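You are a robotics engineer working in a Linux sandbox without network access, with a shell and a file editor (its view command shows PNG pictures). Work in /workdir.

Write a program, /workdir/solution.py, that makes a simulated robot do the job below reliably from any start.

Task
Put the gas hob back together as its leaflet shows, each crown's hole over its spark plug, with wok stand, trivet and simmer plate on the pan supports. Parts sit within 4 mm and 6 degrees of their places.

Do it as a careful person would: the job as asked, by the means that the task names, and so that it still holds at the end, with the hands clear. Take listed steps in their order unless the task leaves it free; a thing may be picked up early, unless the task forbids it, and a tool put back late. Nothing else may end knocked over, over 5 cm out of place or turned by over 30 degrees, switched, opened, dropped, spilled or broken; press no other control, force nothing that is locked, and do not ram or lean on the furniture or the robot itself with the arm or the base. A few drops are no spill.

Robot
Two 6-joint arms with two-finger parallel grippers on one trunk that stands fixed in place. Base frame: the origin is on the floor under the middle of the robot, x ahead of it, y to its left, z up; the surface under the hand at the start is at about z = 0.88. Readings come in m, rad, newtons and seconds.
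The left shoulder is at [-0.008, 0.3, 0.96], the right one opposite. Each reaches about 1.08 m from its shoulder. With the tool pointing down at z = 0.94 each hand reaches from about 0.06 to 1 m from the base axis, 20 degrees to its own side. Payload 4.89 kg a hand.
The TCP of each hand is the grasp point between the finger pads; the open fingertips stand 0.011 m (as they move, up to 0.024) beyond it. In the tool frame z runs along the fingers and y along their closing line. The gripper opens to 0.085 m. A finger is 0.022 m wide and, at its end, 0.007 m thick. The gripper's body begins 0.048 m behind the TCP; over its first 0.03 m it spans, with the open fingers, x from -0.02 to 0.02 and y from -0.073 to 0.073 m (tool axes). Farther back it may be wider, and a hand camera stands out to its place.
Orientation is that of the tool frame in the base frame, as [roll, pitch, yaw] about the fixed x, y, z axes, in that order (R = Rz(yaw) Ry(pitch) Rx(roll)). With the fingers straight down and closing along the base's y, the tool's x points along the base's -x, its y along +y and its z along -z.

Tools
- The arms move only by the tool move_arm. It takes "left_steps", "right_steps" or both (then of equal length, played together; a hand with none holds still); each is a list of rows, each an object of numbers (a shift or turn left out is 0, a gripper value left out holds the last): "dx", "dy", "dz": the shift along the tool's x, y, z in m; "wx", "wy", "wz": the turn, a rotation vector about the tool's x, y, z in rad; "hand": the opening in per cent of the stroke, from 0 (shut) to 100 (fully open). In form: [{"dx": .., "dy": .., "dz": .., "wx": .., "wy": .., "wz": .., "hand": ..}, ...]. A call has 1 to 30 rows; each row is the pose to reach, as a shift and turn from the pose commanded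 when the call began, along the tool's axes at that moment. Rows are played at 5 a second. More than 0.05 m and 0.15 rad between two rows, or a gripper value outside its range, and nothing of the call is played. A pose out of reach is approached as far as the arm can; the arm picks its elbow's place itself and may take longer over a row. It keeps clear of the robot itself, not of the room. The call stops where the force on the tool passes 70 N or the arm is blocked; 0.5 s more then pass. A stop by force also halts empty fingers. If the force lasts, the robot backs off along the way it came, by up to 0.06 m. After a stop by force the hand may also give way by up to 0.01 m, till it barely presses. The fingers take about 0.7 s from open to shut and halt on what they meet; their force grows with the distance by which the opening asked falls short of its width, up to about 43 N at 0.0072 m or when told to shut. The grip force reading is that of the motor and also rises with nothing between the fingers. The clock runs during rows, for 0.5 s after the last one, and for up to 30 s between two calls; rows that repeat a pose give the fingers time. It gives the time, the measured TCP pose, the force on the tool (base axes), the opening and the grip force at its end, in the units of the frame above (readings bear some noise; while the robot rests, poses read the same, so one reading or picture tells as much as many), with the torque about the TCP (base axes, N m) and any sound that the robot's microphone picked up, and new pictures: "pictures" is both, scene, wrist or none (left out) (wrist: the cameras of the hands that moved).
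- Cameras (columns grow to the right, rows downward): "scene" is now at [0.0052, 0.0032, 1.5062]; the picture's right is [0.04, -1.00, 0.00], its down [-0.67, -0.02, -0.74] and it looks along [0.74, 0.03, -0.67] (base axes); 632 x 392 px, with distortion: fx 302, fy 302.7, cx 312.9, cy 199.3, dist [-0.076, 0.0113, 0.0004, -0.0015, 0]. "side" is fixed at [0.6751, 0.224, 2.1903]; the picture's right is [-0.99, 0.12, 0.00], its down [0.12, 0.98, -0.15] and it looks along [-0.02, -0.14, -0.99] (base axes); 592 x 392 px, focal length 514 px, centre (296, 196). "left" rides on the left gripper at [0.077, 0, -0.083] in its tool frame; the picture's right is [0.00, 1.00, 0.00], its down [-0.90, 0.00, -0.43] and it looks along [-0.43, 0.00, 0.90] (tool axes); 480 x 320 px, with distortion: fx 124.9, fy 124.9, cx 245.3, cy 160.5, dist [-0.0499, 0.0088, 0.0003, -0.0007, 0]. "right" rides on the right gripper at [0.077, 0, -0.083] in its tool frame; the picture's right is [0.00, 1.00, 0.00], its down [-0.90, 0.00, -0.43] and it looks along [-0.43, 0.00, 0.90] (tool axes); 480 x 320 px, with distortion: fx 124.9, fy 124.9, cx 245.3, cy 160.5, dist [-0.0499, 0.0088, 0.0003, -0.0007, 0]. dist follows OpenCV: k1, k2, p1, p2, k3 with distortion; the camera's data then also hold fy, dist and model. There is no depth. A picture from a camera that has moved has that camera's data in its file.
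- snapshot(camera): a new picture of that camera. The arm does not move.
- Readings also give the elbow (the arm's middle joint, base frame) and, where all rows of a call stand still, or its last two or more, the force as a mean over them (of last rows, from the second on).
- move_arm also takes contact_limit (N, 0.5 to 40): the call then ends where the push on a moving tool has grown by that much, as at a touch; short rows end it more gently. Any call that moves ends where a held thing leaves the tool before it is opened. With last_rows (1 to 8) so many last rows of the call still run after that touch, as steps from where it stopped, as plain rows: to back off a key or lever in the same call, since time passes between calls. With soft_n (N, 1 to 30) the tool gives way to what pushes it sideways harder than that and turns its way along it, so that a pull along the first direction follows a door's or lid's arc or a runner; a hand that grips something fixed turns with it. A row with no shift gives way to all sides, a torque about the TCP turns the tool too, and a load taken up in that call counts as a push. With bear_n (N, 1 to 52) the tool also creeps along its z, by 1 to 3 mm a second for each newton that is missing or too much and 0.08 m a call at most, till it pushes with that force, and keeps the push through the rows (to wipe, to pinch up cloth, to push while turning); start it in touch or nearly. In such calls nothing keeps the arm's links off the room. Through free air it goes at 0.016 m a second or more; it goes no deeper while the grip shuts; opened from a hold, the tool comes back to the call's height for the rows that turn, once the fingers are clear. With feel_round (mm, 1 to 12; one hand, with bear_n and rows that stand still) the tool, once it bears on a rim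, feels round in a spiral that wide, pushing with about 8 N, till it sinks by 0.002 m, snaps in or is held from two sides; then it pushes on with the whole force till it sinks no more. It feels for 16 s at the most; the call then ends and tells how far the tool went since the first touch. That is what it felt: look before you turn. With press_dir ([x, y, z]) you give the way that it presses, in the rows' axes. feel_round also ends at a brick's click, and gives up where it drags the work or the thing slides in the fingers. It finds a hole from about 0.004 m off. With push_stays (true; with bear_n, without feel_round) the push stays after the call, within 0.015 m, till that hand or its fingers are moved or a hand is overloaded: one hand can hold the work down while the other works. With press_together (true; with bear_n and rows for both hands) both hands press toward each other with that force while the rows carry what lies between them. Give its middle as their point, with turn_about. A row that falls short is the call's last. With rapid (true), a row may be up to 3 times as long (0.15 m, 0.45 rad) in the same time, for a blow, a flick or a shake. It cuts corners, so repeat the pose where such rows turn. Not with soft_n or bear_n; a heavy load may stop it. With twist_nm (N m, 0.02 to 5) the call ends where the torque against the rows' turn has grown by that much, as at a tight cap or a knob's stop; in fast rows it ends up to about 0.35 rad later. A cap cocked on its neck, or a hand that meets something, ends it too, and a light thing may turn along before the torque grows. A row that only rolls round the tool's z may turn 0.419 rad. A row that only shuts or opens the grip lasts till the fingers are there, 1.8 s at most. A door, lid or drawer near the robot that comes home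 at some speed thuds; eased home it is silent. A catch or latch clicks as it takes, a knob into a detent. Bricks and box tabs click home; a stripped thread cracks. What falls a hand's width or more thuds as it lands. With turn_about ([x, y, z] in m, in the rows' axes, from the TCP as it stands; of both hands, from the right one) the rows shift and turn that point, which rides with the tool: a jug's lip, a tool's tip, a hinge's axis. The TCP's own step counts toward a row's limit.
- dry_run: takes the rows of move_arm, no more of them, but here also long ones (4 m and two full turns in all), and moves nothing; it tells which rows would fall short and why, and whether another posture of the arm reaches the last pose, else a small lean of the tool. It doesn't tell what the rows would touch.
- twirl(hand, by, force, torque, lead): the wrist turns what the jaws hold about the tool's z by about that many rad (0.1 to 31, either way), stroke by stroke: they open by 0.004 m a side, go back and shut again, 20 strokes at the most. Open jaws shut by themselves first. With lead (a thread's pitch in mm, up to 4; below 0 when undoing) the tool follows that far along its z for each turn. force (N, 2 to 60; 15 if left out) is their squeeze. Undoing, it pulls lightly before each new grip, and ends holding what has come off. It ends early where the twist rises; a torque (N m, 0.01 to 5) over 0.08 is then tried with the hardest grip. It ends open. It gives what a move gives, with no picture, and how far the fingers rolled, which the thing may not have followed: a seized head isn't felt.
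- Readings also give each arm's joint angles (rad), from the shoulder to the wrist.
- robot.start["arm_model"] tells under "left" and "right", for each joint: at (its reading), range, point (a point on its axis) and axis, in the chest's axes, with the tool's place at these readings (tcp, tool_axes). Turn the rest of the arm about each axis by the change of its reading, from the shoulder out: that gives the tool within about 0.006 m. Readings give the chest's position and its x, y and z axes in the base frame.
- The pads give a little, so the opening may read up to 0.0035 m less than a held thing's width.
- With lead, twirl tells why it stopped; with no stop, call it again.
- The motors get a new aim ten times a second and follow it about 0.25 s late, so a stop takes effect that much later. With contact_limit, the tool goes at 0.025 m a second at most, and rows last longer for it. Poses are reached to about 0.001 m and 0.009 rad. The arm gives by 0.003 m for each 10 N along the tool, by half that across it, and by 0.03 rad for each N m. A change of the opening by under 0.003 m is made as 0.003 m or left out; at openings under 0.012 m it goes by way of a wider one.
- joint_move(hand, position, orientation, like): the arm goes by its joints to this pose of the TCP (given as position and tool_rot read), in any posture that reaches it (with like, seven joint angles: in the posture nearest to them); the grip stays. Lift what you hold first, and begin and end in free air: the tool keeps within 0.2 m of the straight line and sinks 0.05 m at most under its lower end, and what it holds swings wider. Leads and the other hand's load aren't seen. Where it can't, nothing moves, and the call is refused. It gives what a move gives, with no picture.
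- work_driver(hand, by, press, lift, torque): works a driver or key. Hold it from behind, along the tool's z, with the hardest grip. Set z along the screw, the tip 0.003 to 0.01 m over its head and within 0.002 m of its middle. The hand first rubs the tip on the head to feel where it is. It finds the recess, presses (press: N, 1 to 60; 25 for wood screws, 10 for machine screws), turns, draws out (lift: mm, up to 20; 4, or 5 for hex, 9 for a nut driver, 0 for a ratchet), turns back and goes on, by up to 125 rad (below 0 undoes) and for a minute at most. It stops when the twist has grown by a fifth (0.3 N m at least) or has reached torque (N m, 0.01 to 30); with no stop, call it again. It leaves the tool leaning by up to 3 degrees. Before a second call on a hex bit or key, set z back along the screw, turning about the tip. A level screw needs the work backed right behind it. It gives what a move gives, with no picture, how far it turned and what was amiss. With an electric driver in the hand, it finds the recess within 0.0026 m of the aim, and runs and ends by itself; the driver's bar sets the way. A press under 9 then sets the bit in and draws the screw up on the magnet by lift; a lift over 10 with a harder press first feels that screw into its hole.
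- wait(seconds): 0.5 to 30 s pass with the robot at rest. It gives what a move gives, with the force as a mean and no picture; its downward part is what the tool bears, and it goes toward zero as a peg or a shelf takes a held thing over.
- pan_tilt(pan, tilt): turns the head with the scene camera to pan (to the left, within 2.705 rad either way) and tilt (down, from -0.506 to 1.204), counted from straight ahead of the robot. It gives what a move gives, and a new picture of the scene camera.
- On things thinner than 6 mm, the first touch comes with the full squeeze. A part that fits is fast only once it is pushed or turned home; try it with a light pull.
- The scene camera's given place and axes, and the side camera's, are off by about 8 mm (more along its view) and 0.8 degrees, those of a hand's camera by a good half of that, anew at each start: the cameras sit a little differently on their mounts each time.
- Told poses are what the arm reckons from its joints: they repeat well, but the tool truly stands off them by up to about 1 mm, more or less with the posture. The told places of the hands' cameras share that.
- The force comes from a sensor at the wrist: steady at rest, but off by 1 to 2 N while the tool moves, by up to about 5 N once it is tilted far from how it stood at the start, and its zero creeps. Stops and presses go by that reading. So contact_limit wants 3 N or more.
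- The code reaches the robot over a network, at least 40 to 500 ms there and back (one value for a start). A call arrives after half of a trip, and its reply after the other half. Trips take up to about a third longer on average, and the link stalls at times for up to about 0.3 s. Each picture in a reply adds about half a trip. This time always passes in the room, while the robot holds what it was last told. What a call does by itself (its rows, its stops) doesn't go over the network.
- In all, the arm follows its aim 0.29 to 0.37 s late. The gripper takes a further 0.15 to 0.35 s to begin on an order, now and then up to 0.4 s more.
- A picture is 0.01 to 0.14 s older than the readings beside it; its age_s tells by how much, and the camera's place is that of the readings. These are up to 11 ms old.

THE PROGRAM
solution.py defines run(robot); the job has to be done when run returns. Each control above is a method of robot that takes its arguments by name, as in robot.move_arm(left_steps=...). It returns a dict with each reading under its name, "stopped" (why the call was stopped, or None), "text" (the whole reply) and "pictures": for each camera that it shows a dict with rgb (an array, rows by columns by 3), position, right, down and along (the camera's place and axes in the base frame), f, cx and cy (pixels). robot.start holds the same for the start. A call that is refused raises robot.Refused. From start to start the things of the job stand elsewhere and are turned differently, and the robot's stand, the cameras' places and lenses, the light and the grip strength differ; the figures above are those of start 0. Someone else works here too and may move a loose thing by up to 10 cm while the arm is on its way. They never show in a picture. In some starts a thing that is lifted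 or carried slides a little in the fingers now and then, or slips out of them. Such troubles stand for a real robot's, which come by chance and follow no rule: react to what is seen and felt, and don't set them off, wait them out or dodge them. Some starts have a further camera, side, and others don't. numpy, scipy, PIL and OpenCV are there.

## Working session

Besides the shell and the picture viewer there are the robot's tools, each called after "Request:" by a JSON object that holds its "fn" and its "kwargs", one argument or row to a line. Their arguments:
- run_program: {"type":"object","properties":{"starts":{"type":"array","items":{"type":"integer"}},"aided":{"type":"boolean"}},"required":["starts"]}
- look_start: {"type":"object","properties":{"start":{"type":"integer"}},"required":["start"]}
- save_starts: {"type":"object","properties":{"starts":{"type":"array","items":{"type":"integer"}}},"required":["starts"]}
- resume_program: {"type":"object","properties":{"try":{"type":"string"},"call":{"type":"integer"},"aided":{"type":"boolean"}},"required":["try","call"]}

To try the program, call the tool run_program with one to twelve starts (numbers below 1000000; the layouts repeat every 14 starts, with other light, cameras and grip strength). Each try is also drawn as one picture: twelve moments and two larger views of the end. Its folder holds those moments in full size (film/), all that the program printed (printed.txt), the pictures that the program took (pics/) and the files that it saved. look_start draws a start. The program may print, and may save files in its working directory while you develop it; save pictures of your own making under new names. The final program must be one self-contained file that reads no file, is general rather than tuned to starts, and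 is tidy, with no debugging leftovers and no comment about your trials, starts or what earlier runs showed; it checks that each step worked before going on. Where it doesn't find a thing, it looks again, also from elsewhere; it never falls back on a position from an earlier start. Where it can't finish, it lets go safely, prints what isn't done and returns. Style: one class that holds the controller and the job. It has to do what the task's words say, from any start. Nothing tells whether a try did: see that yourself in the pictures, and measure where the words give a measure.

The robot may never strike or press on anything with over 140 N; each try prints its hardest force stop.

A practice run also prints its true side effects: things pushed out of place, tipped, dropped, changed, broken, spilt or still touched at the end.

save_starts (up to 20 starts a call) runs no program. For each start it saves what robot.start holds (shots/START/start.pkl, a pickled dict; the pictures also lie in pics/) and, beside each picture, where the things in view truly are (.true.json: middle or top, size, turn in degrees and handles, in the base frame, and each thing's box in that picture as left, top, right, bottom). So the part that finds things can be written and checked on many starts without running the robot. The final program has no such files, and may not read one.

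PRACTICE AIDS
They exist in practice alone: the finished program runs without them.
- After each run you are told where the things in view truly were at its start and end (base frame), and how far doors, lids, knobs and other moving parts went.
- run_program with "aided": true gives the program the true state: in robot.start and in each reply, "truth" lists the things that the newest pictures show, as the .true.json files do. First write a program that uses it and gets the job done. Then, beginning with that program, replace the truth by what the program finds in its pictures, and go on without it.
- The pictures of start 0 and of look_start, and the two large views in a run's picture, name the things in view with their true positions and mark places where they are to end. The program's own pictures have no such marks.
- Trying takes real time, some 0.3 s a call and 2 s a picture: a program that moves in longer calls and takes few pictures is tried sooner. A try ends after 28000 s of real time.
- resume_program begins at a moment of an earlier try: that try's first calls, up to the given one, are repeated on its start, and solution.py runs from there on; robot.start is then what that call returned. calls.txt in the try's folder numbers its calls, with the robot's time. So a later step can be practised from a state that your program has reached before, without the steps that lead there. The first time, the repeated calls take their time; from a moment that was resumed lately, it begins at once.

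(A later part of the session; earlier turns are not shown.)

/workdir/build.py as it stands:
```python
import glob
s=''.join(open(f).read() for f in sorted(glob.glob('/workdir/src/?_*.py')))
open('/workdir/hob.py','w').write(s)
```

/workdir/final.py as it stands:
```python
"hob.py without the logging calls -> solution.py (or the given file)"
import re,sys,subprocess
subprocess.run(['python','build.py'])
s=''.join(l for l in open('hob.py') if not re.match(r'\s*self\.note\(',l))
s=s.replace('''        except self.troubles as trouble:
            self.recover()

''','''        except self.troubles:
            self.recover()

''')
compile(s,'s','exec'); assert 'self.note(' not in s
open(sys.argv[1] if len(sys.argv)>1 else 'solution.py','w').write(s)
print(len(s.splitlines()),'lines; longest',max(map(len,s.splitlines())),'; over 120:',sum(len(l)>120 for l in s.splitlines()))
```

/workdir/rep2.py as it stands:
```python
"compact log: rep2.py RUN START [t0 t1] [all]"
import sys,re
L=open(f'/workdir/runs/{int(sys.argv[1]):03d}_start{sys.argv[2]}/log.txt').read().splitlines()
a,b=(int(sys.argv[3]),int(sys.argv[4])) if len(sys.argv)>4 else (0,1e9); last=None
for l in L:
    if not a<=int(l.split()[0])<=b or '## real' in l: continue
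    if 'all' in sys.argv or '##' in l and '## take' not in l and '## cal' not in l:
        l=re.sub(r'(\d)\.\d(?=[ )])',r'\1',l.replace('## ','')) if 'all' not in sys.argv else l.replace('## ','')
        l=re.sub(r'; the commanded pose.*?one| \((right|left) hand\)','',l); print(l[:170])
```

Request:
{"fn": "run_program", "kwargs": {
  "starts": [1022,1019,1015,1018],
  "aided": true
}}

```text
start 1022: the program ran to its end; ended at 1260 s after 423 calls; force stops 0; side effects: none; picture: runs/056_start1022/film.png
truly, at the start (base frame, m): medium burner crown middle [0.909, 0.172, 0.889], turned 86.0 degrees; medium burner cap middle [0.809, -0.062, 0.882], turned -90.0 degrees; wok burner crown middle [0.665, 0.255, 0.891], turned -98.0 degrees; wok centre cap middle [0.613, 0.06, 0.882], turned -90.0 degrees; wok burner ring middle [0.615, -0.028, 0.883], turned -90.0 degrees; large burner crown middle [0.795, 0.093, 0.889], turned -153.0 degrees; large burner cap middle [0.738, -0.013, 0.882], turned -90.0 degrees; small burner crown middle [0.536, 0.148, 0.89], turned -10.0 degrees; small burner cap middle [0.839, -0.002, 0.882], turned -90.0 degrees; left pan support middle [1.031, -0.28, 1.077], turned -89.0 degrees; right pan support middle [1.031, -0.561, 1.078], turned -90.0 degrees; wok stand middle [0.4, 0.252, 0.901], turned -77.0 degrees; brass trivet middle [0.454, 0.015, 0.888], turned -93.0 degrees; simmer plate middle [0.364, 0.103, 0.89], turned 133.0 degrees; medium burner knob middle [0.533, -0.39, 0.896], turned to 0.0 degrees (shut 0.0, open 270.0); wok burner knob middle [0.533, -0.45, 0.896], turned to 0.0 degrees (shut 0.0, open 270.0)
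truly, at the end (base frame, m): medium burner crown middle [0.857, -0.24, 0.9], turned -28.0 degrees; medium burner cap middle [0.856, -0.24, 0.91], turned -90.0 degrees; wok burner crown middle [0.656, -0.227, 0.904], turned -90.0 degrees; wok centre cap middle [0.656, -0.227, 0.916], turned -90.0 degrees; wok burner ring middle [0.655, -0.226, 0.916], turned -91.0 degrees; large burner crown middle [0.853, -0.553, 0.9], turned -20.0 degrees; large burner cap middle [0.855, -0.552, 0.91], turned -98.0 degrees; small burner crown middle [0.654, -0.552, 0.897], turned -16.0 degrees; small burner cap middle [0.654, -0.552, 0.908], turned -89.0 degrees; left pan support middle [0.755, -0.268, 0.909], turned -90.0 degrees; right pan support middle [0.755, -0.552, 0.907], turned -90.0 degrees; wok stand middle [0.657, -0.221, 0.947], turned -91.0 degrees; brass trivet middle [0.654, -0.552, 0.933], turned -90.0 degrees; simmer plate middle [0.846, -0.543, 0.934], turned -89.0 degrees; large burner knob middle [0.533, -0.57, 0.896], turned to 0.0 degrees (shut 0.0, open 270.0); small burner knob middle [0.533, -0.51, 0.896], turned to 0.0 degrees (shut 0.0, open 270.0)
truly, parts that move: medium burner knob turns from 0 (shut) to 270 (open) degrees: 0 at the start, 0 to 0 on the way, 0 at the end; wok burner knob turns from 0 (shut) to 270 (open) degrees: 0 at the start, 0 to 0 on the way, 0 at the end; large burner knob turns from 0 (shut) to 270 (open) degrees: 0 at the start, 0 to 0 on the way, 0 at the end; small burner knob turns from 0 (shut) to 270 (open) degrees: 0 at the start, 0 to 0 on the way, 0 at the end; top pan unit pan drawer slides from 0 (shut) to 475 (open) mm: 0 at the start, 0 to 0 on the way, 0 at the end; gas cock turns from 90 (shut) to 0 (open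) degrees: 90 at the start, 90 to 90 on the way, 90 at the end
Setback with the wok ring at 515 s: the wok ring does not go down
The hob is back together.

start 1019: the program ran to its end; ended at 1396 s after 486 calls; force stops 0; side effects: none; picture: runs/056_start1019/film.png
truly, at the start (base frame, m): medium burner crown middle [0.911, 0.251, 0.889], turned -14.0 degrees; medium burner cap middle [0.809, 0.088, 0.882], turned -90.0 degrees; wok burner crown middle [0.664, 0.414, 0.891], turned -92.0 degrees; wok centre cap middle [0.541, 0.36, 0.882], turned -41.0 degrees; wok burner ring middle [0.587, 0.13, 0.883], turned -100.0 degrees; large burner crown middle [0.795, 0.243, 0.889], turned -153.0 degrees; large burner cap middle [0.738, 0.137, 0.882], turned -90.0 degrees; small burner crown middle [0.531, 0.285, 0.89], turned -3.0 degrees; small burner cap middle [0.839, 0.148, 0.882], turned -90.0 degrees; left pan support middle [1.031, -0.13, 1.077], turned -89.0 degrees; right pan support middle [1.031, -0.411, 1.078], turned -90.0 degrees; wok stand middle [0.41, 0.42, 0.901], turned -90.0 degrees; brass trivet middle [0.422, 0.19, 0.888], turned -55.0 degrees; simmer plate middle [0.358, 0.292, 0.89], turned 142.0 degrees; medium burner knob middle [0.533, -0.24, 0.896], turned to 0.0 degrees (shut 0.0, open 270.0); wok burner knob middle [0.533, -0.3, 0.896], turned to 0.0 degrees (shut 0.0, open 270.0)
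truly, at the end (base frame, m): medium burner crown middle [0.856, -0.089, 0.9], turned -28.0 degrees; medium burner cap middle [0.856, -0.09, 0.91], turned -90.0 degrees; wok burner crown middle [0.656, -0.077, 0.904], turned -86.0 degrees; wok centre cap middle [0.656, -0.077, 0.916], turned -42.0 degrees; wok burner ring middle [0.656, -0.077, 0.916], turned -100.0 degrees; large burner crown middle [0.854, -0.403, 0.9], turned -20.0 degrees; large burner cap middle [0.854, -0.402, 0.91], turned -95.0 degrees; small burner crown middle [0.653, -0.403, 0.897], turned -15.0 degrees; small burner cap middle [0.653, -0.403, 0.908], turned -89.0 degrees; left pan support middle [0.755, -0.118, 0.909], turned -90.0 degrees; right pan support middle [0.754, -0.402, 0.907], turned -90.0 degrees; wok stand middle [0.657, -0.071, 0.947], turned -91.0 degrees; brass trivet middle [0.654, -0.402, 0.933], turned -91.0 degrees; simmer plate middle [0.846, -0.393, 0.934], turned -89.0 degrees; large burner knob middle [0.533, -0.42, 0.896], turned to 0.0 degrees (shut 0.0, open 270.0); hob leaflet middle [0.511, 0.643, 1.014], turned -7.0 degrees
truly, parts that move: medium burner knob turns from 0 (shut) to 270 (open) degrees: 0 at the start, 0 to 0 on the way, 0 at the end; wok burner knob turns from 0 (shut) to 270 (open) degrees: 0 at the start, 0 to 0 on the way, 0 at the end; large burner knob turns from 0 (shut) to 270 (open) degrees: 0 at the start, 0 to 0 on the way, 0 at the end; small burner knob turns from 0 (shut) to 270 (open) degrees: 0 at the start, 0 to 0 on the way, 0 at the end; top pan unit pan drawer slides from 0 (shut) to 475 (open) mm: 0 at the start, 0 to 0 on the way, 0 at the end; gas cock turns from 90 (shut) to 0 (open) degrees: 90 at the start, 90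 to 90 on the way, 90 at the end; kettle lid turns from 0 (shut) to 82 (open) degrees: -0 at the start, -0 to -0 on the way, -0 at the end
Setback with the wok crown at 105 s: the wok crown is not in the fingers
Setback with the wok crown at 139 s: the wok crown is not in the fingers
Setback with the wok cap at 594 s: the wok cap is not in the fingers
Setback with the small cap at 692 s: the small cap is not in the fingers
The hob is back together.

start 1015: the program ran to its end; ended at 1240 s after 452 calls; force stops 0; side effects: none; picture: runs/056_start1015/film.png
truly, at the start (base frame, m): medium burner crown middle [0.91, 0.279, 0.889], turned 3.0 degrees; medium burner cap middle [0.809, 0.088, 0.882], turned -90.0 degrees; wok burner crown middle [0.656, 0.42, 0.891], turned -95.0 degrees; wok centre cap middle [0.607, 0.211, 0.882], turned -92.0 degrees; wok burner ring middle [0.606, 0.122, 0.883], turned -92.0 degrees; large burner crown middle [0.795, 0.243, 0.889], turned -153.0 degrees; large burner cap middle [0.738, 0.137, 0.882], turned -90.0 degrees; small burner crown middle [0.552, 0.284, 0.89], turned -15.0 degrees; small burner cap middle [0.839, 0.148, 0.882], turned -90.0 degrees; left pan support middle [1.031, -0.13, 1.077], turned -89.0 degrees; right pan support middle [1.031, -0.411, 1.078], turned -90.0 degrees; wok stand middle [0.424, 0.396, 0.901], turned -91.0 degrees; brass trivet middle [0.438, 0.147, 0.888], turned -95.0 degrees; simmer plate middle [0.393, 0.259, 0.89], turned 160.0 degrees; medium burner knob middle [0.533, -0.24, 0.896], turned to 0.0 degrees (shut 0.0, open 270.0); wok burner knob middle [0.533, -0.3, 0.896], turned to 0.0 degrees (shut 0.0, open 270.0)
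truly, at the end (base frame, m): medium burner crown middle [0.856, -0.089, 0.9], turned -28.0 degrees; medium burner cap middle [0.857, -0.088, 0.91], turned -90.0 degrees; wok burner crown middle [0.656, -0.076, 0.904], turned -86.0 degrees; wok centre cap middle [0.656, -0.076, 0.915], turned -93.0 degrees; wok burner ring middle [0.656, -0.076, 0.916], turned -92.0 degrees; large burner crown middle [0.853, -0.402, 0.9], turned -20.0 degrees; large burner cap middle [0.854, -0.402, 0.91], turned -97.0 degrees; small burner crown middle [0.654, -0.403, 0.897], turned -16.0 degrees; small burner cap middle [0.654, -0.402, 0.908], turned -90.0 degrees; left pan support middle [0.756, -0.118, 0.909], turned -90.0 degrees; right pan support middle [0.755, -0.402, 0.907], turned -90.0 degrees; wok stand middle [0.657, -0.071, 0.947], turned -91.0 degrees; brass trivet middle [0.654, -0.402, 0.933], turned -89.0 degrees; simmer plate middle [0.845, -0.394, 0.934], turned -89.0 degrees; large burner knob middle [0.533, -0.42, 0.896], turned to 0.0 degrees (shut 0.0, open 270.0); small burner knob middle [0.533, -0.36, 0.896], turned to 0.0 degrees (shut 0.0, open 270.0)
truly, parts that move: medium burner knob turns from 0 (shut) to 270 (open) degrees: 0 at the start, 0 to 0 on the way, 0 at the end; wok burner knob turns from 0 (shut) to 270 (open) degrees: 0 at the start, 0 to 0 on the way, 0 at the end; large burner knob turns from 0 (shut) to 270 (open) degrees: 0 at the start, 0 to 0 on the way, 0 at the end; small burner knob turns from 0 (shut) to 270 (open) degrees: 0 at the start, 0 to 0 on the way, 0 at the end; top pan unit pan drawer slides from 0 (shut) to 475 (open) mm: 0 at the start, 0 to 0 on the way, 0 at the end; gas cock turns from 90 (shut) to 0 (open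) degrees: 90 at the start, 90 to 90 on the way, 90 at the end; kettle lid turns from 0 (shut) to 82 (open) degrees: -0 at the start, -0 to -0 on the way, -0 at the end; kettle switch turns from 0 (shut) to 14 (open) degrees: 0 at the start, 0 to 0 on the way, 0 at the end
Setback with the medium cap at 552 s: the medium cap is not in the fingers
The hob is back together.

start 1018: the program ran to its end; ended at 1254 s after 451 calls; force stops 0; side effects: none; picture: runs/056_start1018/film.png
truly, at the start (base frame, m): medium burner crown middle [0.918, 0.195, 0.889], turned 89.0 degrees; medium burner cap middle [0.809, 0.038, 0.882], turned -90.0 degrees; wok burner crown middle [0.673, 0.347, 0.891], turned -90.0 degrees; wok centre cap middle [0.529, 0.383, 0.882], turned 31.0 degrees; wok burner ring middle [0.609, 0.086, 0.883], turned -93.0 degrees; large burner crown middle [0.795, 0.193, 0.889], turned -153.0 degrees; large burner cap middle [0.738, 0.087, 0.882], turned -90.0 degrees; small burner crown middle [0.555, 0.237, 0.89], turned 25.0 degrees; small burner cap middle [0.839, 0.098, 0.882], turned -90.0 degrees; left pan support middle [1.031, -0.18, 1.077], turned -89.0 degrees; right pan support middle [1.031, -0.461, 1.078], turned -90.0 degrees; wok stand middle [0.38, 0.353, 0.901], turned -78.0 degrees; brass trivet middle [0.468, 0.101, 0.888], turned -99.0 degrees; simmer plate middle [0.392, 0.2, 0.89], turned 117.0 degrees; soap bar middle [0.66, 0.243, 0.893], turned -36.0 degrees; medium burner knob middle [0.533, -0.29, 0.896], turned to 0.0 degrees (shut 0.0, open 270.0)
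truly, at the end (base frame, m): medium burner crown middle [0.856, -0.14, 0.9], turned -27.0 degrees; medium burner cap middle [0.856, -0.14, 0.91], turned -89.0 degrees; wok burner crown middle [0.655, -0.127, 0.904], turned -87.0 degrees; wok centre cap middle [0.655, -0.127, 0.915], turned 31.0 degrees; wok burner ring middle [0.655, -0.127, 0.916], turned -92.0 degrees; large burner crown middle [0.854, -0.453, 0.9], turned -20.0 degrees; large burner cap middle [0.853, -0.452, 0.91], turned -82.0 degrees; small burner crown middle [0.653, -0.453, 0.897], turned -15.0 degrees; small burner cap middle [0.653, -0.453, 0.908], turned -91.0 degrees; left pan support middle [0.756, -0.169, 0.909], turned -91.0 degrees; right pan support middle [0.755, -0.452, 0.907], turned -90.0 degrees; wok stand middle [0.657, -0.121, 0.947], turned -90.0 degrees; brass trivet middle [0.654, -0.453, 0.933], turned -90.0 degrees; simmer plate middle [0.846, -0.443, 0.934], turned -89.0 degrees; large burner knob middle [0.533, -0.47, 0.896], turned to 0.0 degrees (shut 0.0, open 270.0); small burner knob middle [0.533, -0.41, 0.896], turned to 0.0 degrees (shut 0.0, open 270.0)
truly, parts that move: medium burner knob turns from 0 (shut) to 270 (open) degrees: 0 at the start, 0 to 0 on the way, 0 at the end; large burner knob turns from 0 (shut) to 270 (open) degrees: 0 at the start, 0 to 0 on the way, 0 at the end; small burner knob turns from 0 (shut) to 270 (open) degrees: 0 at the start, 0 to 0 on the way, 0 at the end; wok burner knob turns from 0 (shut) to 270 (open) degrees: 0 at the start, 0 to 0 on the way, 0 at the end; top pan unit pan drawer slides from 0 (shut) to 475 (open) mm: 0 at the start, 0 to 0 on the way, 0 at the end; gas cock turns from 90 (shut) to 0 (open)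 degrees: 90 at the start, 90 to 90 on the way, 90 at the end
Setback with the wok ring at 456 s: the wok ring is not in the fingers
Setback with the simmer plate at 1122 s: the simmer plate is not in the fingers
The hob is back together.
```

```bash
cd /workdir && python final.py && cmp solution.py final_055.py && echo restored; python rep2.py 56 1022 495 560 all | cut -c1-150 | head -40; echo; python rep2.py 56 1019 95 145 all | cut -c1-150 | head -40
```

```text
1718 lines; longest 120 ; over 120: 0
restored
498 r put/travel (-37.6 195.6 75.4) dz-0.8 w31.9 F(-1 0 -2) (-74.5 163.0 51.0) y-93 t2 
499 r put (-37.3 195.5 74.8) dz0.6 w31.9 F(-0 1 -1) (-73.5 163.0 50.0) y-92 t2 
502 r put/touch (-37.0 195.6 62.0) dz13.8 w31.9 F(0 0 -3) (-73.5 163.0 39.0) y-92 t1 TOUCH
509 r put/rub_in (-37.2 195.6 60.7) dz0.7 w31.9 F(-0 0 -2) (-73.5 163.0 37.0) y-92 t1 
515 r put/rub_in (-37.0 195.8 61.1) dz1.1 w31.9 F(-0 0 -2) (-73.5 163.0 38.0) y-92 t1 
515 TROUBLE the wok ring does not go down | (-73.5 163.0 38.0) y-92 t1
517 r recover/rise (-37.2 195.6 80.6) dz-0.5 w31.9 F(-0 1 -2) (-73.5 163.0 58.0) y-92 t1 
522 r recover/put/travel (-78.0 394.3 43.8) dz0.6 w31.9 F(0 0 -2) (-114.5 362.0 21.0) y-93 t1 
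524 r recover/put (-77.5 393.3 41.3) dz0.1 w31.9 F(-0 -0 -2) (-114.5 361.0 18.0) y-93 t1 
527 r recover/put/touch (-76.9 393.4 26.0) dz10.8 w31.9 F(-1 1 -2) (-113.5 361.0 3.0) y-93 t0 TOUCH
529 r put/let_go/grip (-76.8 393.3 26.2) dz0.2 w38.4 F(-0 1 -1) (-113.5 361.0 3.0) y-93 t0 
531 r put/let_go/slip_off (-77.1 393.6 50.1) dz-0.9 w38.4 F(-0 0 -0) (-113.5 361.0 3.0) y-93 t0 
533 r recover (-77.0 393.5 50.7) dz0.6 w45.6 F(-1 1 -0) (-113.5 361.0 3.0) y-93 t0 
536 r recover/slip_off (-77.1 393.3 79.5) dz-0.6 w45.6 F(-0 0 -1) (-113.5 361.0 3.0) y-93 t0 
536 CARRY wok crown (-75.1 163.3 13.0) | (-73.5 164.0 24.0) y-89 t0
539 r inspect/look_at/travel (-112.7 229.7 88.3) dz0.9 w85.1 F(-0 0 0) (-73.5 164.0 24.0) y-89 t0 
539 check wok crown 0.37 (1.2 0.5) 119.07 | (-73.5 164.0 24.0) y-89 t0
539 CARRY small cap (108.5 388.2 0.0) | (108.5 388.0 2.0) y-90 t0
545 r measure/look_at/travel (53.1 443.2 89.1) dz0.4 w85.1 F(-1 0 -0) (108.5 388.0 2.0) y-90 t0 
546 r measure/look_at/travel (54.2 442.4 51.9) dz-0.1 w85.1 F(-1 0 -0) (108.5 388.0 2.0) y-90 t0 
555 r approach/travel (112.2 386.6 101.8) dz-0.6 w60.5 F(0 -0 -0) (108.5 388.0 2.0) y-90 t0 
557 r approach/travel (112.6 386.0 44.9) dz0.2 w60.5 F(0 -0 -1) (108.5 388.0 2.0) y-90 t0 
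557 take right cost 0.24 lean 8.00 seen (108.5 388.2 0.0) 0.00 to (-77.0 -162.5 26.0) 0.00 | (108.5 388.0 2.0) y-90 t0
558 r take (111.0 386.6 29.9) dz0.2 w60.5 F(0 0 -0) (108.5 388.0 2.0) y-90 t0 

95 l take (-66.8 654.0 52.4) dz0.2 w40.3 F(-0 0 -2) (-67.5 654.0 23.0) y-92 t0 
97 l put/travel/rise (-66.6 654.1 79.8) dz-0.2 w40.3 F(0 0 -2) (-67.5 654.0 51.0) y-92 t0 
102 l put/travel (-93.3 408.7 70.6) dz-0.3 w40.3 F(0 0 -2) (-93.5 409.0 42.0) y-90 t0 
105 l put/travel (-78.7 215.6 77.0) dz3.8 w0.0 F(-0 -0 -0) (-84.5 262.0 23.0) y-92 t6 stopped in row 15: the held thing left the tool
105 TROUBLE the wok crown is not in the fingers | (-84.5 262.0 23.0) y-92 t6
107 l recover (-78.8 215.4 77.0) dz0.0 w8.0 F(-0 0 -0) (-84.5 262.0 23.0) y-92 t6 
110 l recover/slip_off (-79.0 215.2 107.3) dz0.3 w8.0 F(0 0 -1) (-84.5 262.0 23.0) y-92 t6 
110 CARRY wok crown (-78.2 244.2 5.0) | (-84.5 262.0 23.0) y-92 t6
112 l hunt/look_at/travel (-133.0 299.2 99.8) dz0.4 w85.1 F(0 0 -0) (-84.5 262.0 23.0) y-92 t6 
115 l locate/hunt/travel (-187.5 233.8 105.9) dz0.3 w85.1 F(0 1 -0) (-84.5 262.0 23.0) y-92 t6 
117 l locate/hunt/travel (-89.0 247.9 106.1) dz0.2 w85.1 F(-0 0 0) (-84.5 262.0 23.0) y-92 t6 
120 l locate/hunt/travel (-75.3 346.8 107.1) dz0.6 w85.1 F(-0 0 -0) (-84.5 262.0 23.0) y-92 t6 
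120 hunt 0.64 (-83.9 260.2 12.5) (-7.9 -0.5 0.0) 28.50 from (-78.2 244.2 5.0) | (-84.5 262.0 23.0) y-92 t6
127 l rescue/approach/travel (-79.4 301.5 88.4) dz-0.9 w52.5 F(-0 1 -0) (-84.5 262.0 23.0) y-92 t6 
131 l rescue/approach/travel (-84.2 265.2 74.5) dz-0.3 w52.5 F(-0 1 0) (-84.5 262.0 23.0) y-92 t6 
131 take left cost 0.34 lean 0.00 seen (-83.9 260.2 12.5) 28.50 to (-70.0 660.0 0.0) -60.00 | (-84.5 262.0 23.0) y-92 t6
132 l rescue/take (-84.2 265.2 62.5) dz-0.3 w52.5 F(-0 0 -0) (-84.5 262.0 23.0) y-92 t6 
135 l rescue/take/touch (-84.0 265.1 50.2) dz4.9 w52.5 F(0 0 1) (-84.5 262.0 23.0) y-92 t6 TOUCH
136 l rescue/take (-84.5 266.0 52.8) dz0.1 w52.5 F(-0 0 -0) (-84.5 262.0 23.0) y-92 t6 
137 l rescue/take/grip (-84.8 265.8 56.9) dz4.2 w0.0 F(-0 1 -0) (-80.5 260.0 22.0) y-92 t9 stopped in row 2: the held thing left the tool
139 l rescue/take (-84.5 265.5 69.0) dz0.1 w0.0 F(1 0 -1) (-80.5 260.0 22.0) y-92 t9 
139 TROUBLE the wok crown is not in the fingers | (-80.5 260.0 22.0) y-92 t9
141 l recover (-83.7 265.5 69.6) dz0.6 w8.0 F(0 0 -0) (-80.5 260.0 22.0) y-92 t9 
144 l recover/slip_off (-84.9 265.4 98.6) dz-0.4 w8.0 F(-0 0 -1) (-80.5 260.0 22.0) y-92 t9 
144 CARRY wok crown (-84.0 259.4 5.0) | (-80.5 260.0 22.0) y-92 t9
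```

```bash
cd /workdir && grep -h "upend" runs/056_start1022/log.txt | cut -c1-150; echo; for d in runs/05[0-46]_start*; do [ -f $d/log.txt ] && awk -v d=$d '/ upend /{l=$0; a[n++]=$0} /TROUBLE the large cap is not in the fingers/{ if (prev ~ /upend/) {print "==",d; for(i=n-7;i<n;i++) print substr(a[i],1,140)} } {prev=$0}' $d/log.txt; done | head -50
```

```text
712 r upend/travel (6.8 385.0 46.3) dz-0.1 w28.0 F(-1 -1 -0) (6.5 340.0 2.0) y-90 t0 
714 r upend (6.9 384.7 34.7) dz0.3 w28.0 F(-1 -1 -0) (6.5 340.0 2.0) y-90 t0 
716 r upend/touch (7.0 385.0 27.0) dz5.6 w28.0 F(-2 -0 0) (6.5 340.0 2.0) y-90 t0 TOUCH
718 r upend/touch (6.8 377.3 27.2) dz0.2 w28.3 F(-2 2 0) (6.5 337.0 2.0) y-91 t0 TOUCH
720 r upend (6.9 376.5 27.2) dz0.0 w29.1 F(-1 7 -1) (6.5 337.0 2.0) y-90 t0 
722 r upend (6.4 376.4 36.9) dz-0.3 w29.1 F(0 8 -1) (6.5 337.0 7.0) y-90 t6 
726 r upend (6.9 323.8 101.8) dz2.8 w28.8 F(1 6 6) (6.5 318.0 42.0) y-91 t55 
731 r upend (7.6 243.6 104.7) dz0.8 w28.3 F(2 3 4) (6.5 282.0 49.0) y96 t101 
732 r upend/slip_off (6.4 244.2 108.5) dz-1.4 w28.0 F(2 3 0) (7.5 271.0 45.0) y93 t118 
735 r upend (7.3 267.7 97.0) dz0.1 w28.0 F(1 1 0) (10.5 276.0 46.0) y104 t112 
737 r upend/grip (7.3 267.6 97.0) dz0.1 w4.5 F(1 1 1) (11.5 281.0 48.0) y113 t105 
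740 r upend (6.5 359.7 101.1) dz1.9 w4.5 F(-2 -0 -2) (11.5 324.0 65.0) y-99 t46 

== runs/050_start180
506 r upend (6.8 383.9 34.8) dz0.4 w28.4 F(-0 -0 0) (6.9 339.5 2.0) y-90 t0 
511 r upend (6.8 377.1 27.2) dz0.3 w29.2 F(0 8 -1) (6.9 338.1 2.0) y-90 t0 
513 r upend (6.6 376.4 37.7) dz0.8 w29.6 F(-0 9 -1) (6.9 338.1 8.0) y-90 t6 
517 r upend (6.5 322.3 98.8) dz0.1 w28.4 F(0 0 -1) (7.6 338.8 2.0) y-90 t0 
521 r upend (6.4 244.2 103.2) dz-0.4 w28.4 F(1 0 -1) (7.6 338.8 2.0) y-90 t0 
525 r upend (6.0 266.8 97.1) dz0.5 w28.4 F(1 -0 -0) (7.6 338.8 2.0) y-90 t0 
530 r upend (6.3 365.3 99.1) dz0.2 w0.0 F(0 -0 0) (7.6 338.8 2.0) y-90 t0 
== runs/053_start203
609 r upend (-49.5 385.0 34.3) dz-0.1 w27.6 F(-0 -0 0) (-49.5 339.0 2.0) y-92 t0 
615 r upend (-49.4 377.1 26.9) dz0.0 w28.9 F(-1 8 -1) (-49.5 337.0 2.0) y-92 t0 
618 r upend (-49.9 376.7 36.7) dz-0.2 w28.9 F(-0 9 -1) (-49.5 337.0 7.0) y-92 t6 
622 r upend (-49.6 324.0 101.6) dz2.9 w28.3 F(0 4 6) (-50.5 318.0 42.0) y-96 t56 
626 r upend (-49.0 244.0 104.6) dz1.0 w28.1 F(1 -0 4) (-49.5 281.0 49.0) y110 t102 
630 r upend (-49.0 268.1 96.7) dz0.1 w27.6 F(0 -1 0) (-47.5 277.0 46.0) y108 t114 
634 r upend (-49.2 297.8 101.8) dz0.5 w14.0 F(-0 -1 0) (-48.5 294.0 49.0) y160 t92 
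== runs/053_start203
609 r upend (-49.5 385.0 34.3) dz-0.1 w27.6 F(-0 -0 0) (-49.5 339.0 2.0) y-92 t0 
615 r upend (-49.4 377.1 26.9) dz0.0 w28.9 F(-1 8 -1) (-49.5 337.0 2.0) y-92 t0 
618 r upend (-49.9 376.7 36.7) dz-0.2 w28.9 F(-0 9 -1) (-49.5 337.0 7.0) y-92 t6 
622 r upend (-49.6 324.0 101.6) dz2.9 w28.3 F(0 4 6) (-50.5 318.0 42.0) y-96 t56 
626 r upend (-49.0 244.0 104.6) dz1.0 w28.1 F(1 -0 4) (-49.5 281.0 49.0) y110 t102 
630 r upend (-49.0 268.1 96.7) dz0.1 w27.6 F(0 -1 0) (-47.5 277.0 46.0) y108 t114 
634 r upend (-49.2 297.8 101.8) dz0.5 w14.0 F(-0 -1 0) (-48.5 294.0 49.0) y160 t92 
== runs/053_start203
609 r upend (-49.5 385.0 34.3) dz-0.1 w27.6 F(-0 -0 0) (-49.5 339.0 2.0) y-92 t0 
615 r upend (-49.4 377.1 26.9) dz0.0 w28.9 F(-1 8 -1) (-49.5 337.0 2.0) y-92 t0 
618 r upend (-49.9 376.7 36.7) dz-0.2 w28.9 F(-0 9 -1) (-49.5 337.0 7.0) y-92 t6 
622 r upend (-49.6 324.0 101.6) dz2.9 w28.3 F(0 4 6) (-50.5 318.0 42.0) y-96 t56 
626 r upend (-49.0 244.0 104.6) dz1.0 w28.1 F(1 -0 4) (-49.5 281.0 49.0) y110 t102 
630 r upend (-49.0 268.1 96.7) dz0.1 w27.6 F(0 -1 0) (-47.5 277.0 46.0) y108 t114 
634 r upend (-49.2 297.8 101.8) dz0.5 w14.0 F(-0 -1 0) (-48.5 294.0 49.0) y160 t92 
== runs/054_start218
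643 r upend (6.8 384.4 34.1) dz-0.3 w28.1 F(-0 1 1) (6.5 339.0 2.0) y-90 t0 
648 r upend (7.0 377.4 26.9) dz-0.3 w28.9 F(-1 8 1) (6.5 337.0 2.0) y-90 t0 
651 r upend (7.0 376.9 36.7) dz-0.5 w29.2 F(-1 9 0) (6.5 337.0 7.0) y-90 t6 
655 r upend (7.2 322.3 98.5) dz-0.5 w28.1 F(-0 -0 0) (6.5 338.0 2.0) y-90 t0 
659 r upend (7.0 244.2 103.6) dz-0.3 w28.1 F(1 -2 0) (6.5 338.0 2.0) y-90 t0 
662 r upend (6.2 268.3 97.1) dz0.2 w28.1 F(0 -1 0) (6.5 338.0 2.0) y-90 t0 
668 r upend (5.0 361.1 99.9) dz0.7 w0.0 F(-2 3 2) (6.5 338.0 2.0) y-90 t0 
```

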